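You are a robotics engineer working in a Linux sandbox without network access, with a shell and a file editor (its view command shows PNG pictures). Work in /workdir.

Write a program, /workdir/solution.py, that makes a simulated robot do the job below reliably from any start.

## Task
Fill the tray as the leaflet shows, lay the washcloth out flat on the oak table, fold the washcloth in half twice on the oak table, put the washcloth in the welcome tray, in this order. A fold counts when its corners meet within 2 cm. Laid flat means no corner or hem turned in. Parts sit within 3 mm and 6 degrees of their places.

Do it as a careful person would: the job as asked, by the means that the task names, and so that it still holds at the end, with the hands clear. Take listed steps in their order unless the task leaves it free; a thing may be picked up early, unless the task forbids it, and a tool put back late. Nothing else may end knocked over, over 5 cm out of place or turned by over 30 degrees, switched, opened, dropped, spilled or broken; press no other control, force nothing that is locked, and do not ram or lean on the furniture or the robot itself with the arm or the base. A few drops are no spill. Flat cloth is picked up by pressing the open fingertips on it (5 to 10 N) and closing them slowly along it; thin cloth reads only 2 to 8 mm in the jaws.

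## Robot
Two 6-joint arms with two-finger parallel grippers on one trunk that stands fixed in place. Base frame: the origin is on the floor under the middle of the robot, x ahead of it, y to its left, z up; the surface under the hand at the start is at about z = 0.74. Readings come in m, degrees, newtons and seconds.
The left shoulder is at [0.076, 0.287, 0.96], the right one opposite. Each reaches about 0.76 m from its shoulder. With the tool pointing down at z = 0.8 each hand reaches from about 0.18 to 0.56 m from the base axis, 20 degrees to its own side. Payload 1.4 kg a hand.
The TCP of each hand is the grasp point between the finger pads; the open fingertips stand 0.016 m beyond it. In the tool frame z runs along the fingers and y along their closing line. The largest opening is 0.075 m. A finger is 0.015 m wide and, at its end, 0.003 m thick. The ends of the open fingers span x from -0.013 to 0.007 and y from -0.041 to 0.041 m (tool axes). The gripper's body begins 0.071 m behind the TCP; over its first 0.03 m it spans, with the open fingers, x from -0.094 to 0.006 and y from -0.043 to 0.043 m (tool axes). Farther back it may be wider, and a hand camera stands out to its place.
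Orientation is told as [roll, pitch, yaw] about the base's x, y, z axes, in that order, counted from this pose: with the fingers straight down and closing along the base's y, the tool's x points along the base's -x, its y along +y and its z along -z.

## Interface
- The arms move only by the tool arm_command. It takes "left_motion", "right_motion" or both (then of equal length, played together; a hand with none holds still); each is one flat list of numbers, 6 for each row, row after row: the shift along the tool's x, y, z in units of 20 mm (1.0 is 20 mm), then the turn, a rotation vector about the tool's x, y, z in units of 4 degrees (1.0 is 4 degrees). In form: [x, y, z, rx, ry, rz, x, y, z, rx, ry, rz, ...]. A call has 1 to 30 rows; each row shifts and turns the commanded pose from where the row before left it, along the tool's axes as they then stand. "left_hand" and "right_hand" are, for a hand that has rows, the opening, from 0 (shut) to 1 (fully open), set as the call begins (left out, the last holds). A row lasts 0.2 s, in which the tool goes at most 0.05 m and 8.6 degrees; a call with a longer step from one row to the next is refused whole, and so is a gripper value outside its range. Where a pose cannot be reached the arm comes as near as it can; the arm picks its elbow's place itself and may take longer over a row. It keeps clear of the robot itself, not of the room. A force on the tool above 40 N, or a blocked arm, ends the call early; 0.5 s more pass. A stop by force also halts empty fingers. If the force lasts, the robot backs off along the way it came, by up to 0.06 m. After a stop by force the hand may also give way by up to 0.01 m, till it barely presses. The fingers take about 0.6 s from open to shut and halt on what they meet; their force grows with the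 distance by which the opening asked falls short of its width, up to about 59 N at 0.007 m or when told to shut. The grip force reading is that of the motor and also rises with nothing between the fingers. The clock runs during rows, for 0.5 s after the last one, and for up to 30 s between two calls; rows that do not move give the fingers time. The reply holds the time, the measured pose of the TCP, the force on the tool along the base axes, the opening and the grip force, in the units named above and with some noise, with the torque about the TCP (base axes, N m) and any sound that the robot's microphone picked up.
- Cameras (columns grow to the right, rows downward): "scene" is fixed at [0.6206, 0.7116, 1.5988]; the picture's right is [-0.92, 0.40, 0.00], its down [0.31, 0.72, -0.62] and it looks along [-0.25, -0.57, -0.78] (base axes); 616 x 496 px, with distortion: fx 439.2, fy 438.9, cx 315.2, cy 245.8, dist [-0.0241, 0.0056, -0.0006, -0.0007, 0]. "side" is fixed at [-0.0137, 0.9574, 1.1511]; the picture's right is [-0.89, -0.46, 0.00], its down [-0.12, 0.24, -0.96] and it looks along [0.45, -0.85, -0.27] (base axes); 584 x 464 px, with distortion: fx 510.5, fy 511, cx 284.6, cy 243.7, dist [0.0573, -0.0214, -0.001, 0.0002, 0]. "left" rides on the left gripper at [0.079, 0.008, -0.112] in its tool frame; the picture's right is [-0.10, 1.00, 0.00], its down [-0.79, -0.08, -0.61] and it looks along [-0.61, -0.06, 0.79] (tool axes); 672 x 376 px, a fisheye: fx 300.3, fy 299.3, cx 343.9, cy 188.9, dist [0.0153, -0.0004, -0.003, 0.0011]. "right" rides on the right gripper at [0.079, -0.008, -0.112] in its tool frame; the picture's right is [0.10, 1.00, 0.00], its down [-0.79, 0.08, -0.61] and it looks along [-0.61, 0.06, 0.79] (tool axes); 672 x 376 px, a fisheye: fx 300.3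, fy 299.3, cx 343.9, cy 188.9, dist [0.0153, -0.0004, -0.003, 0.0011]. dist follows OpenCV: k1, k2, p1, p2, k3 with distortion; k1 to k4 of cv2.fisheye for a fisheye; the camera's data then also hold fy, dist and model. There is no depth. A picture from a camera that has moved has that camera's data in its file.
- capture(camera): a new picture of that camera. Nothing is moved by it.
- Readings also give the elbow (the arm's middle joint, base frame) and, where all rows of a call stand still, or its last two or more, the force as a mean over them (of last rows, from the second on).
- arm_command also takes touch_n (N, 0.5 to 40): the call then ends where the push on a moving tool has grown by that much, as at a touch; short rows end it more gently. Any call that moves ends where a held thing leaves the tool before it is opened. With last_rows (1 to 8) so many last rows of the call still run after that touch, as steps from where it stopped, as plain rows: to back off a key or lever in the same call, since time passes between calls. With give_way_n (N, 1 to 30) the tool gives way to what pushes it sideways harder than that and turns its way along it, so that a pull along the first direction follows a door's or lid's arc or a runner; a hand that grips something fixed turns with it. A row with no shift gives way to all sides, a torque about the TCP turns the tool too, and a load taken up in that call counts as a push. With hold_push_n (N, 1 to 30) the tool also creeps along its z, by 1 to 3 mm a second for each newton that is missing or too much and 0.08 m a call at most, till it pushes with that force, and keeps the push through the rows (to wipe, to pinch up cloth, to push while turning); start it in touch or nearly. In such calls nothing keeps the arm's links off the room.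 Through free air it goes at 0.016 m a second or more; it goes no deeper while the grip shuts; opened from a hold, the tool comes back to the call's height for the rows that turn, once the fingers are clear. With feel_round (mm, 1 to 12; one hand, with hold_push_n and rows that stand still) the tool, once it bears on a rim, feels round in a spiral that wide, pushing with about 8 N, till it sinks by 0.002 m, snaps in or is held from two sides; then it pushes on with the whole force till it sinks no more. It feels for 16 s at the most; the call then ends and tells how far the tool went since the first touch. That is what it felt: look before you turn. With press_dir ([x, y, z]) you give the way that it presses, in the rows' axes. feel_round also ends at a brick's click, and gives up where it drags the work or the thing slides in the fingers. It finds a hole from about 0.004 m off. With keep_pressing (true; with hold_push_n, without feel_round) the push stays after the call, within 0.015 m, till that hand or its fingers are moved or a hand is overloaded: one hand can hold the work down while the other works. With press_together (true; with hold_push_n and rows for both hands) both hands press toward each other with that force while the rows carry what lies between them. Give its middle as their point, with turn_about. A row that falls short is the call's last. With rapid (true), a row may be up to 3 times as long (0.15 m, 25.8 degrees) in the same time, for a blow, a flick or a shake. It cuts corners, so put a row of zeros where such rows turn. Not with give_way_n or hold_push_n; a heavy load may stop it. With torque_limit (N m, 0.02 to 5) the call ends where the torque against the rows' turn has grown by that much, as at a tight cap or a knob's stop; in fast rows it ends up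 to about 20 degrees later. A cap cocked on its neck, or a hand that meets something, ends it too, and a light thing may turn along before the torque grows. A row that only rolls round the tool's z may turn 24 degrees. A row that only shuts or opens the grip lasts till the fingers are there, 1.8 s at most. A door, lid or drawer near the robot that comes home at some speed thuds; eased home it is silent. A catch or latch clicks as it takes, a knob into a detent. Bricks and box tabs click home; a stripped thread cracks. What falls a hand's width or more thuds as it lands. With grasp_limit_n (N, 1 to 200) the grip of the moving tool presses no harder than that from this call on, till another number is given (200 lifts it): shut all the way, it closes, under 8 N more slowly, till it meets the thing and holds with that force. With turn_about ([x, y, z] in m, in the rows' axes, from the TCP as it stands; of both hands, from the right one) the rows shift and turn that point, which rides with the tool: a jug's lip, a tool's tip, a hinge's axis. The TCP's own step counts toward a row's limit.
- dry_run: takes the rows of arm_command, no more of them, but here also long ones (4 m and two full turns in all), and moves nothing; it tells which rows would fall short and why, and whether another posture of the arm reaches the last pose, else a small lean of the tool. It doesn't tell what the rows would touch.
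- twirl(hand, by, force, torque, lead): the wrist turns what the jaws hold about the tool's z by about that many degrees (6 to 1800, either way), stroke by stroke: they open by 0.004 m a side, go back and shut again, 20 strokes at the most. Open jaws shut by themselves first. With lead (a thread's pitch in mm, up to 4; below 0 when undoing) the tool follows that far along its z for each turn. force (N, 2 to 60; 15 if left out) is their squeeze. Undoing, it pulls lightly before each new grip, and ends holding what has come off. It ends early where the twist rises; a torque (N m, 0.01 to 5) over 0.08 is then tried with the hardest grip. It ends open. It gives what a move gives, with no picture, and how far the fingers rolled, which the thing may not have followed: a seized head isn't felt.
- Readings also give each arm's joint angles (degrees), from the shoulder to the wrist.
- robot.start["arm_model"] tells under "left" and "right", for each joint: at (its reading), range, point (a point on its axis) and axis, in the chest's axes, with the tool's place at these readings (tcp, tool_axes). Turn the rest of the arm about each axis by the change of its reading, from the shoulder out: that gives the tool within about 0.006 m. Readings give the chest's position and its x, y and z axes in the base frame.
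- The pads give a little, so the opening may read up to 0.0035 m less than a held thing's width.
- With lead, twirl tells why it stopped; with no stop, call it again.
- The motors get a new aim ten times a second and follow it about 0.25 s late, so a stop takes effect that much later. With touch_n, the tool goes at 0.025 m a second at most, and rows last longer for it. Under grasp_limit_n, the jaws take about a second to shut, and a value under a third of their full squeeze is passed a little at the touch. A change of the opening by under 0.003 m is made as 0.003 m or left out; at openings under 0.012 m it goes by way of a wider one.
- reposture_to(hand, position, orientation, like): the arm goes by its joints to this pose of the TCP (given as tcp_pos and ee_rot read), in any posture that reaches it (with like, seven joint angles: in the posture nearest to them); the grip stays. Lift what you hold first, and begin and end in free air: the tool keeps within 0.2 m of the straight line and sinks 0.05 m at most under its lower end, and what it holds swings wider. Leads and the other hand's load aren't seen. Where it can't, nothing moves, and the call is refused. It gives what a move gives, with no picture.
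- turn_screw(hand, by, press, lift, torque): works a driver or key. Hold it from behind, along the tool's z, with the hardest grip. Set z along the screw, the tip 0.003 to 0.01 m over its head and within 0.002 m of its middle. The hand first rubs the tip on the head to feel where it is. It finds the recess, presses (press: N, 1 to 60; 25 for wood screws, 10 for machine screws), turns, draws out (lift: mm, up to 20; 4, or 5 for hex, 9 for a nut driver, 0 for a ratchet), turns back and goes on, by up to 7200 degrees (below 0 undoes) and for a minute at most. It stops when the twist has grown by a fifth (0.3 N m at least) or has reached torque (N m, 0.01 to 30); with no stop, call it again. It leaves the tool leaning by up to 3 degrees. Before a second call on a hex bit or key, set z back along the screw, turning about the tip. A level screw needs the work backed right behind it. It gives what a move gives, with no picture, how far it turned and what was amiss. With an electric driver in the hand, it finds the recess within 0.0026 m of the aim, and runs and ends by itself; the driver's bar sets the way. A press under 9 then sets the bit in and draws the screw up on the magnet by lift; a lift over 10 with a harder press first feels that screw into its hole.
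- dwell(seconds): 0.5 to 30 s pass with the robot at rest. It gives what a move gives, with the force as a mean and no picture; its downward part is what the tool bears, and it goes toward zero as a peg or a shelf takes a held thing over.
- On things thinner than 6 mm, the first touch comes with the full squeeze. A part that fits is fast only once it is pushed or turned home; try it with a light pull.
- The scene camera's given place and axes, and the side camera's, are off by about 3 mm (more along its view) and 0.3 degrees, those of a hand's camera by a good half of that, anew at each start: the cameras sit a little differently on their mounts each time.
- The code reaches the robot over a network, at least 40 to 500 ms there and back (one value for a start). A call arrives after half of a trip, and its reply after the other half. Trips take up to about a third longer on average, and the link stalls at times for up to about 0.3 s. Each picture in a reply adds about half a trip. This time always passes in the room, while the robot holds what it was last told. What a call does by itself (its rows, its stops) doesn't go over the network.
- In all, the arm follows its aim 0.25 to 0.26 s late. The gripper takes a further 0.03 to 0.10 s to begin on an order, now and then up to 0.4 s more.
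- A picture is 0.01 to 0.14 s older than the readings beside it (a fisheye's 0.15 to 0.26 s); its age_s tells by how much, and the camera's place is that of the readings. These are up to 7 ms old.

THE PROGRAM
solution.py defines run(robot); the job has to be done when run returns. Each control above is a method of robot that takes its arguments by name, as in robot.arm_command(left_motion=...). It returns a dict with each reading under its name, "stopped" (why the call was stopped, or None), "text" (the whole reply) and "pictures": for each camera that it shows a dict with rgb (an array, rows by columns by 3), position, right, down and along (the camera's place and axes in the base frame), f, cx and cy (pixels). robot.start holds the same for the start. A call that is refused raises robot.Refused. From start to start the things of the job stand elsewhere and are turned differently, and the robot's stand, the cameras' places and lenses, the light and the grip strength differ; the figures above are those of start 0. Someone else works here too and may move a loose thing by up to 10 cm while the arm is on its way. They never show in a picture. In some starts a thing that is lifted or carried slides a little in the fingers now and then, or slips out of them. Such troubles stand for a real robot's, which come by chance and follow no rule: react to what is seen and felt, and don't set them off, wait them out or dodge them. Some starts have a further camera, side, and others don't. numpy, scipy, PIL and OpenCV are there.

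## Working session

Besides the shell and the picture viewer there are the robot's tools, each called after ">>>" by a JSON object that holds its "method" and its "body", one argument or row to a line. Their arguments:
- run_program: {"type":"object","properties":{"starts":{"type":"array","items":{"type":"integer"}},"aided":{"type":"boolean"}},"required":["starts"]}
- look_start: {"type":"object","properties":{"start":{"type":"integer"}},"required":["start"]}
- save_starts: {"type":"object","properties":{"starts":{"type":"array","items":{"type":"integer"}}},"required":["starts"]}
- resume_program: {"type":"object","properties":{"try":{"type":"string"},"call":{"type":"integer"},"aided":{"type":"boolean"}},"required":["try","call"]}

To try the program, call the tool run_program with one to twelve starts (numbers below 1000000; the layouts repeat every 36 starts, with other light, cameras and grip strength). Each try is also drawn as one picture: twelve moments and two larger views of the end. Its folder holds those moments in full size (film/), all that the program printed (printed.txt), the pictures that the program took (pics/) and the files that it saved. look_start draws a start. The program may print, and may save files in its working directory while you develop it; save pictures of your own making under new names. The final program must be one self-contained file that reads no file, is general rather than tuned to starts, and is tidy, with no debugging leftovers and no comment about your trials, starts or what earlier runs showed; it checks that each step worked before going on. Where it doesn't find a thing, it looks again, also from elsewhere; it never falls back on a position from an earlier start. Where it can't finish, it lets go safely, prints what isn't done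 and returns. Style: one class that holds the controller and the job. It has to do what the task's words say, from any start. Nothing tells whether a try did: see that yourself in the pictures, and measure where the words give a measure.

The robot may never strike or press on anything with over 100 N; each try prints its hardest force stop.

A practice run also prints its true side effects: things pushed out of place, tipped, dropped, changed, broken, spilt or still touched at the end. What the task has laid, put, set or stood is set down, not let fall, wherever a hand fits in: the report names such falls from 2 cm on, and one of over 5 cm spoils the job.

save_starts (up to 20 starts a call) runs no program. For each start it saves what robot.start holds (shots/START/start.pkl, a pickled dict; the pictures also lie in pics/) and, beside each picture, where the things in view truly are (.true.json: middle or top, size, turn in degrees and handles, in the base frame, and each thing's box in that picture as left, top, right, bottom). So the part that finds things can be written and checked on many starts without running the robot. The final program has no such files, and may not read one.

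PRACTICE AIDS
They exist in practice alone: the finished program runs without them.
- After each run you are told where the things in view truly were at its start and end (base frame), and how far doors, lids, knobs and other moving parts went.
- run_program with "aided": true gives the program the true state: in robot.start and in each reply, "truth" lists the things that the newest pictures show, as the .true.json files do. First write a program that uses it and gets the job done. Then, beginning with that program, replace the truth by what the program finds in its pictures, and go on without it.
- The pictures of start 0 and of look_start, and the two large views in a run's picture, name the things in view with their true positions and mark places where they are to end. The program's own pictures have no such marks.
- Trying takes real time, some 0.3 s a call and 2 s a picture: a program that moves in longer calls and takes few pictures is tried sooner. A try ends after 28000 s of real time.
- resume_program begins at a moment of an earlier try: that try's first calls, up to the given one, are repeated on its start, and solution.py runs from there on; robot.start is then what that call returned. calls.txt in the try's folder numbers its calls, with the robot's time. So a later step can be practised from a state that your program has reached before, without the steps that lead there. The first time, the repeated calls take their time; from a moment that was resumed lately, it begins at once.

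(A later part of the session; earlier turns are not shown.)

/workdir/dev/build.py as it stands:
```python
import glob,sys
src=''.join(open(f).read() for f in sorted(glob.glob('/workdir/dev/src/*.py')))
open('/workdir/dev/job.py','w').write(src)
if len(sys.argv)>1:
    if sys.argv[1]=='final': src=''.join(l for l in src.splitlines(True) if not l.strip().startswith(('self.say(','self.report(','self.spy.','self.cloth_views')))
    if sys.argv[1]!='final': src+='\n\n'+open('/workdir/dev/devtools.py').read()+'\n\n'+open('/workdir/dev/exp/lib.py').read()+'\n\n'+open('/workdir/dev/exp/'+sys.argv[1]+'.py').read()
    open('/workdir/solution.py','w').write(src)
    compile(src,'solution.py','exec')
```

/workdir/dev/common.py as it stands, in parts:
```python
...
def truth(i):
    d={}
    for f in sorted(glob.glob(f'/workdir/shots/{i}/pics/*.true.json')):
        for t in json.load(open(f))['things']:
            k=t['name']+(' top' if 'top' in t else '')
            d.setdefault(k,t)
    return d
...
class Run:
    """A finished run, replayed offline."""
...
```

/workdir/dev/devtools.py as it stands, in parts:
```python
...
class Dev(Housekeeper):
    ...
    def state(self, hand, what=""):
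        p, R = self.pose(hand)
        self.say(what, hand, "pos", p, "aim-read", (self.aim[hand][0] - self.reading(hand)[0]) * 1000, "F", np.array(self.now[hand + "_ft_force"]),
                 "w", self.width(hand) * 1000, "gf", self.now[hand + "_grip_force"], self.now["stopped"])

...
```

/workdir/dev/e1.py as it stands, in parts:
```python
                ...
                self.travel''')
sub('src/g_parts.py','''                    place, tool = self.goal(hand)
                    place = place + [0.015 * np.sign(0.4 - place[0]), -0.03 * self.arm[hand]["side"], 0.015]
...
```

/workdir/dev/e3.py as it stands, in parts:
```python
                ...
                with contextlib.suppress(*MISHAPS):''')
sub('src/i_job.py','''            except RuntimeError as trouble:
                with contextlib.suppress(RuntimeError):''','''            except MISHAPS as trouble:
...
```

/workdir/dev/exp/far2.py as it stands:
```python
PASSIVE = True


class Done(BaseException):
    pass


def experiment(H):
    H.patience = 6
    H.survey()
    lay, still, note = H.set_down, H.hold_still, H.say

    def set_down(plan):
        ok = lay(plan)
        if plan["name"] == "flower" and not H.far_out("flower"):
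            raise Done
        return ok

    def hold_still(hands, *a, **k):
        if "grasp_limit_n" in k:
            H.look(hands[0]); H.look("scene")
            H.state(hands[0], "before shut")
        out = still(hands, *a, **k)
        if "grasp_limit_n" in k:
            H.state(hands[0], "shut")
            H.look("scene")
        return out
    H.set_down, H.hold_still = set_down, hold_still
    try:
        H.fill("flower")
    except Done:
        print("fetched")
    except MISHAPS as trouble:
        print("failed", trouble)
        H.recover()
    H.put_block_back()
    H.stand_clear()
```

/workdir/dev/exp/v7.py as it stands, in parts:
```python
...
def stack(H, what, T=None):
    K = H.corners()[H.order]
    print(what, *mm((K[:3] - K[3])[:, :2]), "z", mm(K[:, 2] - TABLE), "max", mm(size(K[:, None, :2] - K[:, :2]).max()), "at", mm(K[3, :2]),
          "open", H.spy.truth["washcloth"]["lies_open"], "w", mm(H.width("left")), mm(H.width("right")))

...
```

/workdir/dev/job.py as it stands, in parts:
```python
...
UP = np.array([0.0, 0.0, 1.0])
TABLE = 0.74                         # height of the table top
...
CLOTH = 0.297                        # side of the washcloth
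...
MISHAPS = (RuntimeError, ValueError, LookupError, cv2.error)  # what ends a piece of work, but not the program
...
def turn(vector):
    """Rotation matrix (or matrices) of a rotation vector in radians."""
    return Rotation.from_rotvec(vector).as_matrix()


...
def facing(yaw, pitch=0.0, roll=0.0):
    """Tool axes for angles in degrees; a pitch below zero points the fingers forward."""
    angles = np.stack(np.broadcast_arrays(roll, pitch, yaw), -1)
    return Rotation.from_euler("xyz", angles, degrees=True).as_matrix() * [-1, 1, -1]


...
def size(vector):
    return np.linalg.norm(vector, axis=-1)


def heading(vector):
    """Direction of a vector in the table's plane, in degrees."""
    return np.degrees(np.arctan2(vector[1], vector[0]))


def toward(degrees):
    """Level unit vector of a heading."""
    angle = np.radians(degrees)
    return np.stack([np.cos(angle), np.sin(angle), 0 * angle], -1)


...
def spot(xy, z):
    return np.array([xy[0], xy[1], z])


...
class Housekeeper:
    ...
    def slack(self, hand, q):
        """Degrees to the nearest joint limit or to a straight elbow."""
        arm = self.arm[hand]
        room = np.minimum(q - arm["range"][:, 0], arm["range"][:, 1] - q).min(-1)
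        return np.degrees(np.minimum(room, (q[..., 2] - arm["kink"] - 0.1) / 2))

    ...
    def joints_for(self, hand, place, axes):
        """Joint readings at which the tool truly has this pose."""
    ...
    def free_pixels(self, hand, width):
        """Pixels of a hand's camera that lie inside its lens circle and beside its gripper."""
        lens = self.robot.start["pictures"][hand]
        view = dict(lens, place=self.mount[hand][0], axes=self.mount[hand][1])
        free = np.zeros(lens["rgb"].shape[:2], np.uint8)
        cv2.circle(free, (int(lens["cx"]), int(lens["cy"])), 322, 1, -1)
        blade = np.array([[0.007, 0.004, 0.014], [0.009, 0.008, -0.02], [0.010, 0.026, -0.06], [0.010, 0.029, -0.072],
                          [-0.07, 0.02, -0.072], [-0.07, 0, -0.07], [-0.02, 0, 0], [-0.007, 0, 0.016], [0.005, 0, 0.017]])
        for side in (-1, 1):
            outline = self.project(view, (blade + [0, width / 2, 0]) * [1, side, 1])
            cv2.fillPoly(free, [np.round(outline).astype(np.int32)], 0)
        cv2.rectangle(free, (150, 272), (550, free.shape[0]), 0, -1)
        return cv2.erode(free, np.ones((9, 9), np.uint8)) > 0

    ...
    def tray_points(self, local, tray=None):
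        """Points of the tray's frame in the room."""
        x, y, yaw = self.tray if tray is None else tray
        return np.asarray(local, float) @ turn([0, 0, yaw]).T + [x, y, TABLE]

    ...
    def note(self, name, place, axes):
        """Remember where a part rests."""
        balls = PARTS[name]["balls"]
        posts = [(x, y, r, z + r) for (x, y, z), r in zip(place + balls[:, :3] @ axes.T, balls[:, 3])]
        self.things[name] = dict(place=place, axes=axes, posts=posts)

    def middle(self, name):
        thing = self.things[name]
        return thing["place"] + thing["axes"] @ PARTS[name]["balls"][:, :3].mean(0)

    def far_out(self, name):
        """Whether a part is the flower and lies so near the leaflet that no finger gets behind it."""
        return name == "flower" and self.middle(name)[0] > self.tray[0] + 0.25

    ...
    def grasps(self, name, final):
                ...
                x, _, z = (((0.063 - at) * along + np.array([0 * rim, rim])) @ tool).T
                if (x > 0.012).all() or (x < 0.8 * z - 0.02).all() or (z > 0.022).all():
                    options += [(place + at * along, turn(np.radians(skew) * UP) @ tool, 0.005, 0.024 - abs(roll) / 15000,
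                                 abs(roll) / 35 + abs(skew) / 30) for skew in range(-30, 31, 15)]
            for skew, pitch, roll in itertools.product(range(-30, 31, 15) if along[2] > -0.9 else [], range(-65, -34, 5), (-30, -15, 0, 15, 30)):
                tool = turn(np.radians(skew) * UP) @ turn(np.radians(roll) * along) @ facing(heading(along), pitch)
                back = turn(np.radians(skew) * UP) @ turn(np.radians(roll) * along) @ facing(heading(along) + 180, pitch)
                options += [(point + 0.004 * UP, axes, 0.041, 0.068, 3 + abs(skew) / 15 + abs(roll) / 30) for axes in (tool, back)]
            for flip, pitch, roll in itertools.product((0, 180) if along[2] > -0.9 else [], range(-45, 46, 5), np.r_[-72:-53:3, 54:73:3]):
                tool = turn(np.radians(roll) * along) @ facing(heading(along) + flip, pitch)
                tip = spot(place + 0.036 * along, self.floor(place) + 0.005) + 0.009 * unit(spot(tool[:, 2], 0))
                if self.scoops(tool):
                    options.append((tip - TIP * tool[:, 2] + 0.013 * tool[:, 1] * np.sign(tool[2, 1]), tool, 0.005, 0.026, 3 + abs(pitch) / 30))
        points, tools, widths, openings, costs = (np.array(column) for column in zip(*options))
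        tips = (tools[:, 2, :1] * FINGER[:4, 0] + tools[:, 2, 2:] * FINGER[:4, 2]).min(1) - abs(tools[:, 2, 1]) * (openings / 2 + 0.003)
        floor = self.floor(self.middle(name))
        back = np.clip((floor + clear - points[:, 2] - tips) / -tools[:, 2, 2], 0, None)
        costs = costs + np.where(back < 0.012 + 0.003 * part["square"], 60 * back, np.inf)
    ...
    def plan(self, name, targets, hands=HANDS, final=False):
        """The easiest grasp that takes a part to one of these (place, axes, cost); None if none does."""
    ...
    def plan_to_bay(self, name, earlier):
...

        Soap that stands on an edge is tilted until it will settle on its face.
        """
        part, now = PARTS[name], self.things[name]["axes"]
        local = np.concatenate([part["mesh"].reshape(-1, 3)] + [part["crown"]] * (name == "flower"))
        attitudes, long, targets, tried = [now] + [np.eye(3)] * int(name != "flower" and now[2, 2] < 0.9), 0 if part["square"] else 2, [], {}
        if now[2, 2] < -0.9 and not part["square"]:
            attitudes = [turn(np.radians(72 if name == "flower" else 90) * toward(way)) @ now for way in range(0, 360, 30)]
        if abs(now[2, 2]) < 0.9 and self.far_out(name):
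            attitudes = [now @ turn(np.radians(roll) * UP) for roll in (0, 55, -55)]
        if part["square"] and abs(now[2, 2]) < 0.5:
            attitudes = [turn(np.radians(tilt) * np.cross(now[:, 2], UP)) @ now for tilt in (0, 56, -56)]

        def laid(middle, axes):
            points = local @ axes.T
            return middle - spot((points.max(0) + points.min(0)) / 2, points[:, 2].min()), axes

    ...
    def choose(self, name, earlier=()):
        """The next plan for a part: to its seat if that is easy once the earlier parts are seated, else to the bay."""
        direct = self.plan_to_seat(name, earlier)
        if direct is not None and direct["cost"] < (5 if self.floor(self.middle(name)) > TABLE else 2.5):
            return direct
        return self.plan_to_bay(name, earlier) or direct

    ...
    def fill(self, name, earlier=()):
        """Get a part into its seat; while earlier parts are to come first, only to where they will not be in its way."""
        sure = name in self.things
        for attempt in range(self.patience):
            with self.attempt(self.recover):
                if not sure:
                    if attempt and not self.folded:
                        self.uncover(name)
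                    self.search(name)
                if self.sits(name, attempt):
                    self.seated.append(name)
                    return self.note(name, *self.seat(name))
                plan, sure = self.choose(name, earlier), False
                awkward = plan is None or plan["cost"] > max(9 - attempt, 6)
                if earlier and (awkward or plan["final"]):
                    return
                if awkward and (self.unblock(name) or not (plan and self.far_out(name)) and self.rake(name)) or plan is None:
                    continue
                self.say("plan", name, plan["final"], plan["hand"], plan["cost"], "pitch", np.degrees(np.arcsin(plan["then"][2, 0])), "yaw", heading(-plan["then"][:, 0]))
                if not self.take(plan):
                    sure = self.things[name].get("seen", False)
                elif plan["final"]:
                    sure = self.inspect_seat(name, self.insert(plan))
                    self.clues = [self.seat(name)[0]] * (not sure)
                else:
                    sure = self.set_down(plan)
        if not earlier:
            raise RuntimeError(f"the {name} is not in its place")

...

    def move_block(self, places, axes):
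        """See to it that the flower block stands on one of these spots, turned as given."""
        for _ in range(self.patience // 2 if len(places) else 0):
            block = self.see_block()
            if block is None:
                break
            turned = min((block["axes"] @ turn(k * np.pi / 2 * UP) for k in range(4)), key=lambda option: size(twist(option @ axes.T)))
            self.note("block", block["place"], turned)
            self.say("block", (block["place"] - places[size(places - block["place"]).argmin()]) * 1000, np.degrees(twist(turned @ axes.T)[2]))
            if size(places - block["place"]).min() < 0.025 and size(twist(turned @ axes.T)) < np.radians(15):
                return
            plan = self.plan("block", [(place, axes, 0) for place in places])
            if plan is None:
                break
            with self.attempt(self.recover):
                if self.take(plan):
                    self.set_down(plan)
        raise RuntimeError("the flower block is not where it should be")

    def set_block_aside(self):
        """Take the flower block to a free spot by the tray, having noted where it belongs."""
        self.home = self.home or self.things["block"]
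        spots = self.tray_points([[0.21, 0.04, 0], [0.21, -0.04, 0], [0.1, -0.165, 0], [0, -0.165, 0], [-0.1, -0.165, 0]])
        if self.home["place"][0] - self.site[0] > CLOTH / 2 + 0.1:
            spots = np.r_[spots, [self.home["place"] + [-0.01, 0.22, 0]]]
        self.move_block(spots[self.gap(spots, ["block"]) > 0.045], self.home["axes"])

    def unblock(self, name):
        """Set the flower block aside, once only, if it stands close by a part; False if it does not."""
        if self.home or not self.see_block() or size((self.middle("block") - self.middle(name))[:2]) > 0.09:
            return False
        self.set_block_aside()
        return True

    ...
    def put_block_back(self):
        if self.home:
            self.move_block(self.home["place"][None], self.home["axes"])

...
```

```bash
cd /workdir; cp dev/final_v2.py solution.py; for s in 35 71 107 143; do echo == $s; cut -c1-210 runs/081_start$s/notes.txt; done
```

```text
== 35
[38 t=88] missing []
[40 t=117]   track block True [-0.3  1.9  0. ] err [ 1.1  2.  -1. ]
[43 t=126]   track block True [-0.2 -0.1  0. ] err [ 1.   1.9 -1. ]
[43 t=126] block [   9.8497 -220.0733    0.    ] -0.1988
[45 t=131]   track block True [ 1.7 -2.1  0. ] err [ 2.6 -0.2 -1. ]
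[47 t=133]   track block True [-1.9  2.9  0. ] err [ 0.8  2.7 -1. ]
[51 t=136] before shut left pos [0.7019 0.0904 0.7675] aim-read [ 0.3596 -0.8385 -0.6973] F [ 0.6 -0.2  1.2] w 70 gf 0 None
[52 t=140] shut left pos [0.7013 0.0905 0.7649] aim-read [ 1.0596 -0.9385  1.9027] F [-5.5  2.4  0.5] w 43.1 gf 41.3 None
[59 t=148]   load 1 [ 0.3 -0.6 -0.1] [-0.   0.8  0. ] w 43.1 
[67 t=159]   track block True [ 5.1 -0.7  0. ] err [ 1.1  4.9 -1. ]
[69 t=162]   track block True [0.7 0.2 0. ] err [ 1.8  5.1 -1. ]
[69 t=162] block [7.1888 0.0988 0.    ] -0.1819
[75 t=178] uncover flower 0.2266
[75 t=178] search flower
[80 t=194] plan flower False left 7.254 pitch -18.53 yaw -74.16
[83 t=211]   track flower True [-2.1  2.9  0. ] err [-3.6  1.6  2.4]
[85 t=214]   track flower True [2.5 1.3 0. ] err [-1.8  2.8  2.4]
[89 t=219] before shut left pos [0.759  0.0803 0.765 ] aim-read [-3.0858  0.3562 -8.798 ] F [ 3.1 -1.1 -0.4] w 26 gf 0.1 None
[90 t=223] shut left pos [0.7567 0.0813 0.758 ] aim-read [-0.4858 -0.7438 -1.898 ] F [ 0.  -0.2  0. ] w 5.3 gf 15.6 None
[96 t=233]   load 1 [ 2.4 -2.   5.5] [0.6 0.2 1. ] w 5.3 
[104 t=245]   track flower True [ 3.8 -3.9  0. ] err [ 0.9 -2.5  0.1]
[106 t=249]   track block True [-1.9 -3.4  0. ] err [-0.1  1.6 -1. ]
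[106 t=249] block [ -4.6759 216.6549   0.    ] -0.2357
[108 t=253]   track block True [0.2 1.1 0. ] err [ 0.1  2.7 -1. ]
[110 t=255]   track block True [ 2.6 -2.2  0. ] err [ 2.8  0.5 -1. ]
[114 t=259] before shut left pos [0.7    0.3055 0.7682] aim-read [-0.5197 -0.7148 -5.8575] F [-0.3 -0.2 -0.1] w 69.1 gf 0.1 None
[115 t=262] shut left pos [0.6998 0.306  0.7662] aim-read [-0.3197 -1.2148 -3.8575] F [-0.4 -0.6  0. ] w 43.3 gf 41.3 None
[122 t=270]   load 1 [2.4 0.1 1. ] [-0.1 -1.2  0.1] w 43.1 
[122 t=270] TROUBLE a straight move is beyond the left arm
[125 t=274]   load 1 [ 0.3  0.  -0.2] [ 0.  -0.4 -0. ] w 43.1 
[133 t=285]   track block True [ 2.1 -1.3  0. ] err [ 1.7  3.5 -1. ]
[135 t=288]   track block True [-2.5 -3.8  0. ] err [-0.8 -0.2 -1. ]
[135 t=288] block [ -1.416  211.7517   0.    ] -10.11
[137 t=292]   track block True [-0.7  4.2  0. ] err [-1.6  3.9 -1. ]
[139 t=294]   track block True [ 4.3 -4.2  0. ] err [ 2.7 -0.3 -1. ]
[143 t=297] before shut left pos [0.7038 0.3024 0.7668] aim-read [ 0.2109 -2.3506 -2.7311] F [-0.5 -0.1  0.8] w 70 gf 0.1 None
[144 t=300] shut left pos [0.7056 0.3026 0.7673] aim-read [-1.6891 -2.5506 -3.2311] F [ 5.2 -0.1 -0.1] w 43.1 gf 40.9 None
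[151 t=308]   load 1 [-1.3 -0.3 -0.2] [-0.  -0.4  0. ] w 43.1 
[153 t=312] TROUBLE a straight move is beyond the left arm
[156 t=318]   track block False [0. 0. 0.] err [25.3  3.9 -8.7]
[156 t=318] search block
[161 t=333] block [-28.0292   0.4199   1.662 ] 29.46
[164 t=344]   track block True [-1.9 -1.1  0. ] err [0.2 1.1 0.6]
[166 t=347]   track block True [3.4 2.8 0. ] err [3.6 4.  0.6]
[171 t=351] before shut left pos [0.6748 0.0875 0.7701] aim-read [-0.0954  0.3114 -4.8684] F [-5.   2.5  1. ] w 70 gf 0 None
[172 t=354] shut left pos [0.6746 0.0878 0.7663] aim-read [ 0.3046  0.0114 -1.1684] F [-1.3  0.5 -0.6] w 43.1 gf 40.6 None
[179 t=361]   load 1 [-0.7  0.   1.6] [-0.4 -4.1  0.4] w 43.1 
[179 t=361] TROUBLE a straight move is beyond the left arm
[183 t=366]   load 1 [-2.9 -0.1  0.4] [ 0.3 -7.3  0.2] w 43.1 
== 71
[37 t=79] missing ['flower', 'block']
[37 t=79] search flower
[42 t=110] plan flower False left 6.444 pitch -23.3 yaw -77.79
[44 t=119]   track flower True [12.9 -6.7  0. ] err [ 5.2 -3.9 -0. ]
[46 t=122]   track flower True [-5.   3.6  0. ] err [ 0.  -0.3 -0. ]
[50 t=126] before shut left pos [0.767  0.0791 0.7827] aim-read [-11.1458   0.0044 -26.1487] F [-1.7  1.2  2.7] w 26.3 gf 0 None
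[51 t=128] shut left pos [0.7636 0.0797 0.7727] aim-read [ -7.4458  -0.5956 -16.2487] F [-0.6 -0.4  1.2] w 0 gf 15.3 None
[64 t=147] uncover flower 0.229
[64 t=147] search flower
[69 t=160] search block
[80 t=197] uncover flower 0.2483
[80 t=197] search flower
[88 t=226]   track block True [2.2 1.7 0. ] err [-0.   1.2  0.6]
[92 t=235] uncover flower 0.2484
[92 t=235] search flower
[109 t=298]   track block True [-2.4 -2.3  0. ] err [-2.4 -1.1  0.6]
[114 t=311] uncover flower 0.2467
[114 t=311] search flower
[121 t=338]   track block True [3.4 0.  0. ] err [ 1.  -1.1  0.6]
[125 t=348] uncover flower 0.2462
[125 t=348] search flower
[179 t=596] inspect flower 0 [-0.9881  1.3197  0.0723] 1.483
[179 t=596] TROUBLE the flower is not to be seen
== 107
[37 t=92] missing ['flower']
[37 t=92] search flower
[45 t=140]   track block True [ 0.6 -1.5  0. ] err [ 1.7 -1.  -0.7]
[48 t=152]   track block True [1.  0.7 0. ] err [ 2.7 -0.4 -0.7]
[48 t=152] block [  11.0221 -219.3387    0.    ] -0.7624
[50 t=156]   track block True [2.2 0.3 0. ] err [ 4.9 -0.  -0.7]
[52 t=158]   track block True [0.5 2.2 0. ] err [ 5.4  2.2 -0.7]
[56 t=161] before shut left pos [0.6987 0.0917 0.7518] aim-read [ 9.0373 -2.3265 19.8368] F [-0.3 -0.5 -1.5] w 69.9 gf 0.2 None
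[57 t=164] shut left pos [0.7033 0.0908 0.7671] aim-read [ 3.9373 -1.3265  4.7368] F [-1.4  0.5 -0.6] w 43.4 gf 41.1 None
[63 t=169]   load 1 [ 0.5 -0.1  0.3] [ 0.1  0.5 -0.1] w 43.4 
[71 t=179]   track block True [ 9.8 -0.8  0. ] err [ 4.1  4.1 -0.7]
[73 t=182]   track block True [ 0.1 -0.8  0. ] err [ 4.2  3.2 -0.7]
[73 t=182] block [ 9.3914 -0.7186  0.    ] 0.1167
[78 t=194] uncover flower 0.2275
[78 t=194] search flower
[83 t=210] rake flower left 0.3814 [0.7513 0.0642 0.7654] [-0.0139  0.0686  0.    ]
[89 t=235]   track block True [-0.6 -0.4  0. ] err [ 3.7  2.9 -0.7]
[94 t=250] uncover flower 0.2229
[94 t=250] search flower
[98 t=259] rake flower left 0.3837 [0.7472 0.1    0.7548] [-0.0178  0.0677  0.    ]
[104 t=280]   track block True [-1.8 -3.2  0. ] err [ 1.9 -0.4 -0.7]
[108 t=291] uncover flower 0.2277
[108 t=291] search flower
[113 t=303] rake flower left 0.3742 [0.7475 0.1512 0.7578] [-0.0292  0.0636  0.    ]
[119 t=328]   track block True [1.3 1.  0. ] err [ 3.1  0.6 -0.7]
[124 t=343] uncover flower 0.25
[124 t=343] search flower
[129 t=361] plan flower False left 4.678 pitch 0.1797 yaw 44.58
[131 t=373]   track flower True [ 0.5 -2.3  0. ] err [3.8 0.6 1.6]
[133 t=374]   track flower True [-0.1  1.7  0. ] err [3.8 2.3 1.6]
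[137 t=377] before shut left pos [0.7278 0.2248 0.7929] aim-read [-0.4647  1.8566 -3.2858] F [-0.2 -0.5  0.1] w 24.1 gf 0 None
[138 t=380] shut left pos [0.727  0.2252 0.7892] aim-read [0.4353 1.5566 0.4142] F [-0.3  0.1  0. ] w 5.1 gf 14.2 None
[145 t=390]   load 1 [ 1.1 -0.1  0.1] [-0.   0.2  0. ] w 5.3 
[153 t=399]   track flower False [0. 0. 0.] err [ -7.9 -21.1  16.1]
[155 t=405]   track block True [-1.4  1.4  0. ] err [ 1.7  2.1 -0.7]
[155 t=405] block [ -3.1076 218.1137   0.    ] 0.7467
[158 t=410]   track block True [2.1 0.5 0. ] err [ 3.9  2.5 -0.7]
[160 t=412]   track block True [ 5.7 -2.3  0. ] err [ 9.6  0.2 -0.7]
[163 t=414] before shut left pos [0.7031 0.3039 0.7678] aim-read [ 1.0093 -0.9193 -1.9794] F [-3.2  0.3  0.7] w 70.6 gf 0 None
[164 t=416] shut left pos [0.7038 0.3038 0.7679] aim-read [ 0.2093 -0.8193 -2.0794] F [ 0.3 -0.4  1.2] w 43.3 gf 40.5 None
[168 t=421] TROUBLE the left arm was stopped: stopped in row 4 (left hand): the held thing left the tool; the commanded pose is now the measured one
[171 t=426]   track block False [0. 0. 0.] err [ 63.4 -11.2  -0.7]
[171 t=426] search block
== 143
[37 t=84] missing ['block']
[37 t=84] plan flower False left 7.822 pitch -23.3 yaw -76.85
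[40 t=115]   track flower True [ 2.7 -2.7  0. ] err [-0.1 -2.   0.1]
[42 t=117]   track flower True [-0.3  2.3  0. ] err [-0.5  0.3  0.1]
[46 t=121] before shut left pos [0.7656 0.0818 0.7791] aim-read [ -9.2918  -2.6594 -22.6382] F [ 1.8 -0.6  0.4] w 25.7 gf 0.1 None
[47 t=123] shut left pos [0.7644 0.0814 0.7756] aim-read [ -8.0918  -2.2594 -19.1382] F [-0.8  0.6  0.8] w 0 gf 45.8 None
[60 t=141] uncover flower 0.2274
[60 t=141] search flower
[71 t=180] search block
[78 t=208]   track block True [ 4.8 -0.3  0. ] err [ 3.8  1.9 -0.1]
[78 t=208] block [  14.7714 -220.3146    0.    ] -1.249
[81 t=216]   track block True [ 1.4 -4.5  0. ] err [ 5.2 -2.7 -0.1]
[83 t=218]   track block True [-4.7  2.7  0. ] err [ 0.5  0.  -0.1]
[88 t=222] before shut left pos [0.7007 0.0888 0.7641] aim-read [-1.3574 -3.393  -0.2839] F [-0.9  0.6  0.2] w 70.9 gf 0.1 None
[89 t=224] shut left pos [0.7007 0.0889 0.7649] aim-read [-1.4574 -3.493  -1.0839] F [ 5.2 -0.9  0.4] w 43.2 gf 41.1 None
[96 t=230]   load 1 [-0.1 -0.1  0.4] [-0.   0.4  0. ] w 43.2 
[104 t=239]   track block True [-7.4  6.5  0. ] err [-6.1 10.6 -0.1]
[107 t=242]   track block True [-6.7 -3.9  0. ] err [-12.8   6.8  -0.1]
[107 t=242] block [-13.2922   3.668    0.    ] 4.941
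[111 t=247] uncover flower 0.2345
[111 t=247] search flower
[133 t=337] uncover flower 0.2367
[133 t=337] search flower
[148 t=393] uncover flower 0.2363
[148 t=393] search flower
[173 t=502] uncover flower 0.2354
[173 t=502] search flower
[186 t=558]   track block True [12.4 -4.4  0. ] err [-0.4  2.4 -0.1]
[186 t=558] block [-10.8915 219.2924   0.    ] 2.994
[188 t=561]   track block True [-1.9  1.6  0. ] err [-2.3  4.  -0.1]
[190 t=562]   track block False [0. 0. 0.] err [-2.3  4.  -0.1]
[193 t=568]   track block True [0.6 0.7 0. ] err [-1.7  4.7 -0.1]
[193 t=568] block [-12.1847 221.5625   0.    ] 3.161
[195 t=572]   track block True [-7.3  0.7  0. ] err [-9.   5.4 -0.1]
[197 t=574]   track block False [0. 0. 0.] err [-9.   5.4 -0.1]
[201 t=576] before shut left pos [0.681  0.312  0.7692] aim-read [-1.473  -1.7917 -3.097 ] F [ 3.7  0.4 -0.6] w 70 gf 0.1 None
[202 t=578] shut left pos [0.6818 0.3123 0.7692] aim-read [-2.273  -2.0917 -2.997 ] F [-1.6 -0.1 -0.4] w 43.6 gf 41.1 None
[209 t=584]   load 1 [-5.1 -0.9  0.7] [ 0.3 -6.4 -0. ] w 43.6 
[209 t=584] TROUBLE a straight move is beyond the left arm
[212 t=588]   load 1 [-0.  -0.   0.2] [ 0.1  0.3 -0. ] w 43.6 
[220 t=597]   track block True [ 7.2 -2.9  0. ] err [-2.3  5.2 -0.1]
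[222 t=601]   track block True [-1.3 -5.6  0. ] err [-3.6 -0.4 -0.1]
[222 t=601] block [ -8.124 214.419   0.   ] 13.27
[225 t=605]   track block True [19.3  3.8  0. ] err [15.7  3.3 -0.1]
```

View /workdir/runs/081_start107/film.png

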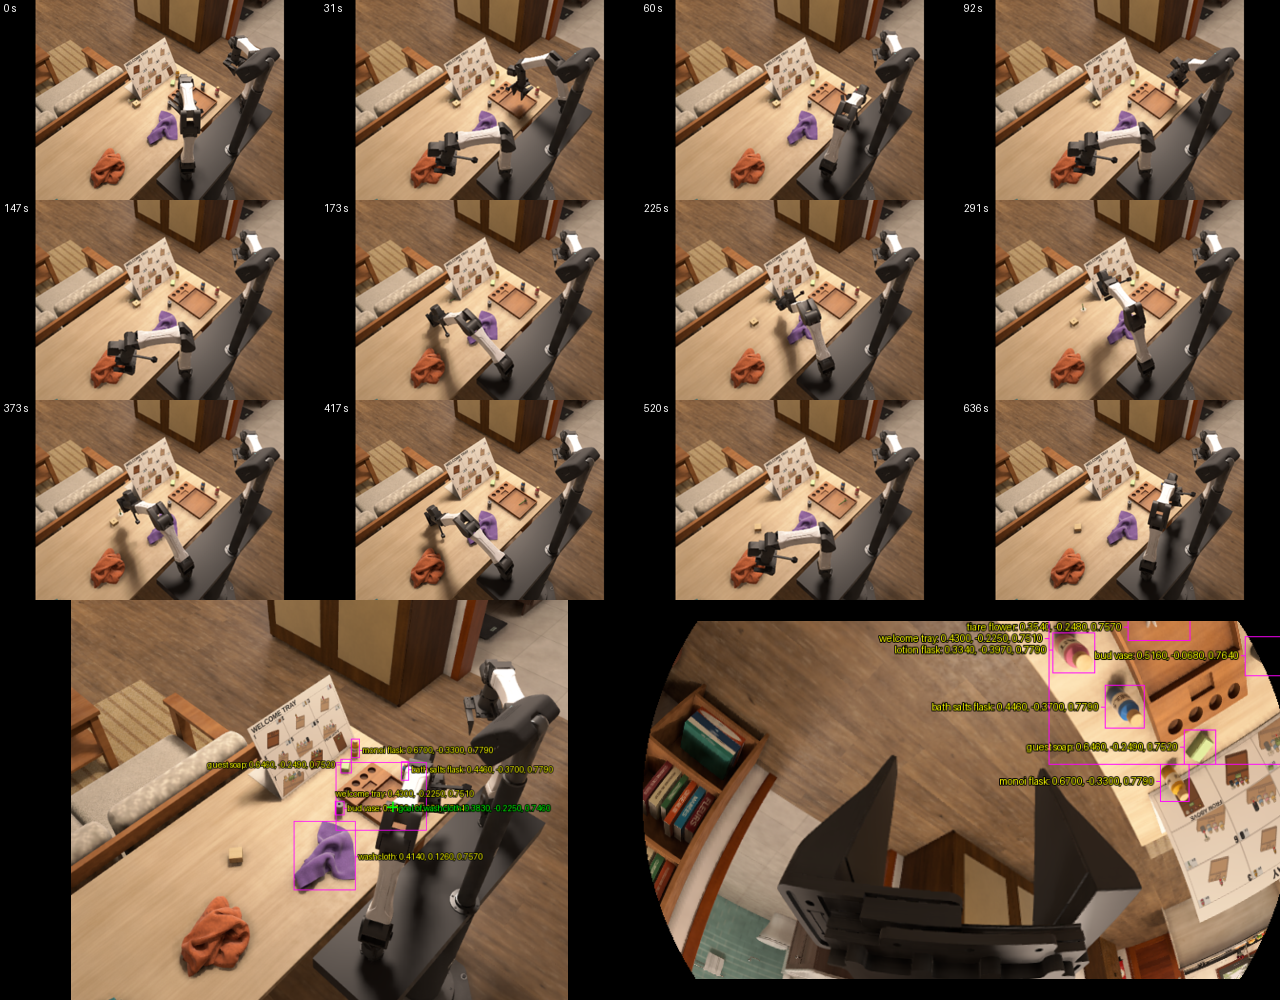

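```bash
cd /workdir/dev; python3 build.py; cat > t166.py <<'E'
from common import *
import job as jb, time
from job import *
for i in range(36):
    T=truth(i); f=T.get('tiare flower'); b=T.get('flower block'); t=T['welcome tray']
    if f and (f['centre'][2]<0.76 or f['centre'][0]>0.66): print(i,f['centre'],b and b['centre'],t['centre'])
R=Run('080_start71'); H=R.H; H.blind=[]; H.edge=R.state['edge']
t,tray=R.state['frames']
own=lambda p:H.tray_points((np.array(p,float)-spot(t['centre'],TABLE))@turn([0,0,np.radians(t['yaw']+90)]),tray)
H.tray=tray; H.things={}; H.seated=[]; print(H.site, CLOTH)
B=own([.699,.09,.74]); BA=turn(np.radians(-4)*UP)
H.note('block',B,BA)
for d in ([-.01,.22],[-.03,.22],[-.05,.22],[-.07,.22],[-.03,.17],[-.05,.28]):
    H.note('block',B,BA)
    p=H.plan('block',[(B+[*d,0],BA,0)])
    if p is None: print(d,None); continue
    def sl(place,p): 
        there=place+BA@p['offset']; tool=BA@p['tool']
        return H.slack('left',H.joints_for('left',there+np.outer([0,.03],UP),np.stack([tool]*2))).round(1)
    print(d,p['cost'].round(1),np.degrees(np.arccos(-p['then'][2,2])).round(),p['offset'],sl(B,p),sl(B+[*d,0],p))
    H.note('block',B+[*d,0],BA)
    for e in (0,-.01,-.02,-.03):
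        q=H.plan('block',[(B+[e,-e/2,0],BA,0)])
        print('     back',e,q and (q['cost'].round(1),np.degrees(np.arccos(-q['then'][2,2])).round(),q['offset'],sl(B+[*d,0],q),sl(B+[e,-e/2,0],q)))
E
python3 t166.py; grep -n "def steer" -A28 src/b_arm.py; grep -n "def slack" -A10 src/*.py
```

```text
0 [0.58, -0.112, 0.751] [0.575, 0.055, 0.754] [0.38, -0.175, 0.751]
248:    def steer(self, hand, path, step=0.03, **options):
249-        """Straight moves of one tool, which nothing is expected to stop."""
250-        why = self.glide({hand: path}, step, **options)
251-        if why:
252-            raise RuntimeError(f"the {hand} arm was stopped: {why}")
src/b_arm.py:70:    def slack(self, hand, q):
src/b_arm.py-71-        """Degrees to the nearest joint limit or to a straight elbow."""
src/b_arm.py-72-        arm = self.arm[hand]
src/b_arm.py-73-        room = np.minimum(q - arm["range"][:, 0], arm["range"][:, 1] - q).min(-1)
src/b_arm.py-74-        return np.degrees(np.minimum(room, (q[..., 2] - arm["kink"] - 0.1) / 2))
src/b_arm.py-75-
src/b_arm.py-76-    def within_range(self, hand, q):
src/b_arm.py-77-        low, high = self.arm[hand]["range"].T
src/b_arm.py-78-        return np.clip(q, np.maximum(low + 0.005, np.where(np.arange(6) == 2, self.arm[hand]["kink"] + 0.11, -9)), high - 0.005)
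src/b_arm.py-79-
src/b_arm.py-80-    def give(self, hand, q, flaw):Traceback (most recent call last):
  File "/workdir/dev/t166.py", line 5, in <module>
    T=truth(i); f=T.get('tiare flower'); b=T.get('flower block'); t=T['welcome tray']
                                                                    ~^^^^^^^^^^^^^^^^
KeyError: 'welcome tray'
```

```bash
cd /workdir/dev; sed -i "s/t=T\['welcome tray'\]$/t=T.get('welcome tray')/; s/b and b\['centre'\],t\['centre'\]/b and b['centre'],t and t['centre']/" t166.py; python3 t166.py; grep -n "def glide" -A32 src/b_arm.py
```

```text
0 [0.58, -0.112, 0.751] [0.575, 0.055, 0.754] [0.38, -0.175, 0.751]
1 [0.675, 0.135, 0.751] None None
2 [0.622, -0.193, 0.751] [0.575, -0.095, 0.754] [0.38, -0.325, 0.751]
3 [0.489, 0.011, 0.751] [0.53, -0.051, 0.754] [0.38, -0.275, 0.751]
4 [0.448, 0.105, 0.751] [0.575, 0.055, 0.754] [0.38, -0.175, 0.751]
5 [0.55, 0.136, 0.751] None [0.48, -0.275, 0.751]
6 [0.48, 0.033, 0.751] [0.625, 0.005, 0.754] [0.43, -0.225, 0.751]
7 [0.527, 0.096, 0.751] [0.575, -0.095, 0.754] [0.38, -0.325, 0.751]
8 [0.508, -0.021, 0.751] [0.575, -0.045, 0.754] [0.38, -0.275, 0.751]
9 [0.531, -0.039, 0.751] [0.575, 0.005, 0.754] [0.38, -0.225, 0.751]
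10 [0.575, -0.072, 0.751] [0.551, -0.034, 0.754] [0.38, -0.275, 0.751]
11 [0.586, -0.145, 0.751] [0.575, 0.005, 0.754] [0.38, -0.225, 0.751]
12 [0.607, 0.055, 0.751] None [0.43, -0.125, 0.751]
13 [0.56, 0.137, 0.751] [0.575, 0.005, 0.754] [0.38, -0.225, 0.751]
14 [0.49, 0.154, 0.751] [0.575, 0.105, 0.754] [0.38, -0.125, 0.751]
15 [0.579, -0.315, 0.751] [0.575, -0.095, 0.754] [0.38, -0.325, 0.751]
16 [0.649, -0.163, 0.751] [0.625, 0.005, 0.754] [0.43, -0.225, 0.751]
17 [0.54, 0.001, 0.751] [0.575, 0.055, 0.754] [0.38, -0.175, 0.751]
18 [0.63, -0.285, 0.751] [0.625, -0.045, 0.754] [0.43, -0.275, 0.751]
19 [0.496, -0.015, 0.751] [0.575, 0.055, 0.754] [0.38, -0.175, 0.751]
20 [0.525, 0.219, 0.751] [0.625, 0.055, 0.754] [0.43, -0.175, 0.751]
21 [0.507, 0.144, 0.751] [0.468, 0.135, 0.754] [0.38, -0.175, 0.751]
22 [0.687, -0.261, 0.751] None [0.48, -0.225, 0.751]
23 [0.607, -0.273, 0.751] [0.625, -0.045, 0.754] [0.43, -0.275, 0.751]
24 [0.681, -0.162, 0.751] None [0.48, -0.175, 0.751]
25 [0.517, 0.066, 0.751] [0.575, -0.045, 0.754] [0.38, -0.275, 0.751]
26 [0.602, 0.1, 0.751] [0.625, 0.005, 0.754] [0.43, -0.225, 0.751]
27 [0.365, -0.03, 0.751] [0.625, 0.055, 0.754] [0.43, -0.175, 0.751]
28 [0.692, -0.011, 0.751] None [0.48, -0.275, 0.751]
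29 [0.57, 0.11, 0.751] [0.625, 0.005, 0.754] [0.43, -0.225, 0.751]
30 [0.643, 0.043, 0.751] [0.585, 0.061, 0.754] [0.43, -0.225, 0.751]
31 [0.7, -0.2, 0.751] None [0.48, -0.275, 0.751]
33 [0.627, -0.029, 0.751] [0.625, 0.055, 0.754] [0.43, -0.175, 0.751]
34 [0.647, -0.25, 0.751] [0.625, -0.045, 0.754] [0.43, -0.275, 0.751]
35 [0.751, 0.08, 0.751] None [0.43, -0.225, 0.751]
[0.415 0.064 0.74 ] 0.297
[-0.01, 0.22] 4.8 50.0 [-0.007  0.001  0.027] [8.6 8.2] [22.  21.8]
     back 0 (np.float64(4.8), np.float64(50.0), array([-0.007,  0.001,  0.027]), array([22. , 21.8]), array([8.6, 8.2]))
     back -0.01 (np.float64(3.1), np.float64(50.0), array([-0.003, -0.   ,  0.023]), array([22.2, 22.1]), array([10.1,  9.8]))
     back -0.02 (np.float64(1.5), np.float64(45.0), array([-0.002, -0.   ,  0.023]), array([17.3, 16.8]), array([6.9, 6. ]))
     back -0.03 (np.float64(0.8), np.float64(45.0), array([-0.002, -0.   ,  0.023]), array([17.3, 16.8]), array([12.4, 11.9]))
[-0.03, 0.22] 4.8 50.0 [-0.007  0.001  0.027] [8.6 8.2] [26.8 26.6]
     back 0 (np.float64(4.8), np.float64(50.0), array([-0.007,  0.001,  0.027]), array([26.8, 26.6]), array([8.6, 8.2]))
     back -0.01 (np.float64(3.1), np.float64(50.0), array([-0.003, -0.   ,  0.023]), array([27. , 26.8]), array([10.1,  9.8]))
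     back -0.02 (np.float64(1.5), np.float64(45.0), array([-0.002, -0.   ,  0.023]), array([22.9, 22.5]), array([6.9, 6. ]))
     back -0.03 (np.float64(0.8), np.float64(45.0), array([-0.002, -0.   ,  0.023]), array([22.9, 22.5]), array([12.4, 11.9]))
[-0.05, 0.22] 4.8 50.0 [-0.007  0.001  0.027] [8.6 8.2] [31.  30.8]
     back 0 (np.float64(4.8), np.float64(50.0), array([-0.007,  0.001,  0.027]), array([31. , 30.8]), array([8.6, 8.2]))
     back -0.01 (np.float64(3.1), np.float64(50.0), array([-0.003, -0.   ,  0.023]), array([31.1, 31. ]), array([10.1,  9.8]))
     back -0.02 (np.float64(1.5), np.float64(45.0), array([-0.002, -0.   ,  0.023]), array([27.6, 27.2]), array([6.9, 6. ]))
     back -0.03 (np.float64(0.8), np.float64(45.0), array([-0.002, -0.   ,  0.023]), array([27.6, 27.2]), array([12.4, 11.9]))
[-0.07, 0.22] 4.8 50.0 [-0.007  0.001  0.027] [8.6 8.2] [34.7 34.5]
     back 0 (np.float64(4.8), np.float64(50.0), array([-0.007,  0.001,  0.027]), array([34.7, 34.5]), array([8.6, 8.2]))
     back -0.01 (np.float64(3.1), np.float64(50.0), array([-0.003, -0.   ,  0.023]), array([34.9, 34.8]), array([10.1,  9.8]))
     back -0.02 (np.float64(1.5), np.float64(45.0), array([-0.002, -0.   ,  0.023]), array([31.7, 31.3]), array([6.9, 6. ]))
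     back -0.03 (np.float64(0.8), np.float64(45.0), array([-0.002, -0.   ,  0.023]), array([31.7, 31.3]), array([12.4, 11.9]))
[-0.03, 0.17] 4.8 50.0 [-0.007  0.001  0.027] [8.6 8.2] [27.1 26.9]
     back 0 (np.float64(4.8), np.float64(50.0), array([-0.007,  0.001,  0.027]), array([27.1, 26.9]), array([8.6, 8.2]))
     back -0.01 (np.float64(3.1), np.float64(50.0), array([-0.003, -0.   ,  0.023]), array([26.8, 26.7]), array([10.1,  9.8]))
     back -0.02 (np.float64(1.5), np.float64(45.0), array([-0.002, -0.   ,  0.023]), array([22.7, 22.3]), array([6.9, 6. ]))
     back -0.03 (np.float64(0.8), np.float64(45.0), array([-0.002, -0.   ,  0.023]), array([22.7, 22.3]), array([12.4, 11.9]))
[-0.05, 0.28] 4.9 50.0 [-0.007  0.001  0.027] [8.6 8.2] [29.2 29. ]
     back 0 (np.float64(4.9), np.float64(50.0), array([-0.007,  0.001,  0.027]), array([29.2, 29. ]), array([8.6, 8.2]))
     back -0.01 (np.float64(3.1), np.float64(50.0), array([-0.003,  0.   ,  0.023]), array([30. , 29.8]), array([10.1,  9.8]))
     back -0.02 (np.float64(1.5), np.float64(45.0), array([-0.002,  0.   ,  0.023]), array([26.3, 25.9]), array([6.9, 6. ]))
     back -0.03 (np.float64(0.8), np.float64(45.0), array([-0.002,  0.   ,  0.023]), array([26.3, 25.9]), array([12.4, 11.9]))
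222:    def glide(self, paths, step=0.03, grip=None, rest=0, stray=0.012, **options):
223-        """Straight moves of one or both tools through lists of true poses."""
224-        tracks = self.lines(paths, step, stray)
225-        for hand, track in tracks.items():
226-            tracks[hand] = np.concatenate([track] + [track[-1:]] * rest)
227-        return self.play(tracks, None if grip is None else dict.fromkeys(paths, grip), **options)
228-
229-    def move(self, hand, place, axes=None, step=0.03, **options):
230-        return self.glide({hand: [(place, axes)]}, step, **options)
231-
232-    def hold_still(self, hands, rows=1, width=None, **options):
233-        """Rows without a move, for the jaws or for pressing."""
234-        tracks = {hand: np.array([self.within_range(hand, self.solve(hand, *self.aim[hand]))] * rows) for hand in hands}
235-        return self.play(tracks, None if width is None else dict.fromkeys(hands, width), **options)
236-
237-    def settle(self, hand, place, axes, within=0.0007, tries=5):
238-        """Shift the command until the tool is read to be at a place in spite of the joints' friction."""
239-        for _ in range(tries):
240-            miss = place - self.pose(hand)[0]
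241-            if size(miss[:2]) < within and abs(miss[2]) < 2.5 * within:
242-                return
243-            aim = self.goal(hand)[0]
244-            if size(aim + miss - place) > 0.012:
245-                return
246-            self.steer(hand, [(aim + 0.4 * miss, axes), (aim + 0.8 * miss, axes)])
247-
248-    def steer(self, hand, path, step=0.03, **options):
249-        """Straight moves of one tool, which nothing is expected to stop."""
250-        why = self.glide({hand: path}, step, **options)
251-        if why:
252-            raise RuntimeError(f"the {hand} arm was stopped: {why}")
```

```bash
cd /workdir/dev; python3 - <<'E'
p='src/g_parts.py'; s=open(p).read()
def rep(a,b):
    global s
    assert s.count(a)==1,a
    s=s.replace(a,b)
rep("self.middle(name)[0] > self.tray[0] + 0.25","self.middle(name)[0] > self.tray[0] + 0.28")
rep('''            for flip, pitch, roll in itertools.product((0, 180) if along[2] > -0.9 else [], range(-45, 46, 5), np.r_[-72:-53:3, 54:73:3]):
''','''                for side in (-1, 1):
                    tool = turn(np.radians(skew) * UP) @ facing(heading(along) + 90 * side, 0, -15 * side) @ turn([0, np.radians(pitch), 0])
                    options += [(point - 0.022 * tool[:, 2] + 0.002 * UP, tool, 0.005, 0.04, 3 + abs(skew) / 15)] * (roll == 0)
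            for flip, pitch, roll in itertools.product((0, 180) * self.far_out(name), range(-45, 46, 5), np.r_[-72:-53:3, 54:73:3]):
''')
rep('''        return name == "flower" and self.middle(name)[0] > self.tray[0] + 0.28
''','''        return bool(name == "flower" and abs(self.things[name]["axes"][2, 2]) < 0.9 and self.middle(name)[0] > self.tray[0] + 0.28)
''')
rep("if abs(now[2, 2]) < 0.9 and self.far_out(name):","if self.far_out(name):")
rep('''                plan, sure = self.choose(name, earlier), False
''','''                sure = False
                if self.far_out(name) and self.unblock(name):
                    continue
                plan = self.choose(name, earlier)
''')
open(p,'w').write(s)
p='src/i_job.py'; s=open(p).read()
rep('''    def move_block(self, places, axes):
        """See to it that the flower block stands on one of these spots, turned as given."""
''','''    def move_block(self, places, axes):
        """See to it that the flower block stands on one of these spots, turned as given; short of one at the end of the reach."""
        short = np.clip(places[:, :1] - 0.665, 0, 0.032)
''')
rep('''if size(places - block["place"]).min() < 0.025 and''','''if (size(places - block["place"]) < 0.025 + short[:, 0] / 2).any() and''')
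rep('''for place in places])''','''for place in places - short * [1, 0, 0]])''')
rep("[-0.01, 0.22, 0]","[-0.05, 0.22, 0]")
open(p,'w').write(s)
p='exp/far2.py'; s=open(p).read()
rep('''    H.put_block_back()
''','''    del H.set_down, H.hold_still
    try:
        H.put_block_back()
    except MISHAPS as trouble:
        print("block", trouble)
''')
open(p,'w').write(s)
E
python3 build.py; grep -n "patience" src/*.py; cat > t167.py <<'E'
from common import *
import job as jb
from job import *
# is the side grasp of the earlier version ever taken for a scoop?
for skew in (0,):
  for pitch in range(-65,-34,5):
    for side in (-1,1):
        tool = facing(90 * side, 0, -15 * side) @ turn([0, np.radians(pitch), 0]); print(pitch,side,tool[2].round(2),end='; ')
print()
print(max(abs((turn(np.radians(r)*toward(0))@facing(0,p))[2,1]) for r in range(-45,46,15) for p in range(-55,21,5)))
E
python3 t167.py; python3 build.py far2
```

```text
src/a_head.py:177:        self.patience = 12
src/g_parts.py:649:        for attempt in range(self.patience):
src/h_cloth.py:412:        for attempt in range(3 * self.patience):
src/h_cloth.py:556:        for attempt in range(2 * self.patience):
src/h_cloth.py:609:        for attempt in range(self.patience):
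src/i_job.py:17:        for _ in range(self.patience // 2 if len(places) else 0):
-65 -1 [-0.88  0.26 -0.41]; -65 1 [-0.88 -0.26 -0.41]; -60 -1 [-0.84  0.26 -0.48]; -60 1 [-0.84 -0.26 -0.48]; -55 -1 [-0.79  0.26 -0.55]; -55 1 [-0.79 -0.26 -0.55]; -50 -1 [-0.74  0.26 -0.62]; -50 1 [-0.74 -0.26 -0.62]; -45 -1 [-0.68  0.26 -0.68]; -45 1 [-0.68 -0.26 -0.68]; -40 -1 [-0.62  0.26 -0.74]; -40 1 [-0.62 -0.26 -0.74]; -35 -1 [-0.55  0.26 -0.79]; -35 1 [-0.55 -0.26 -0.79]; 
0.7071067811865477
```

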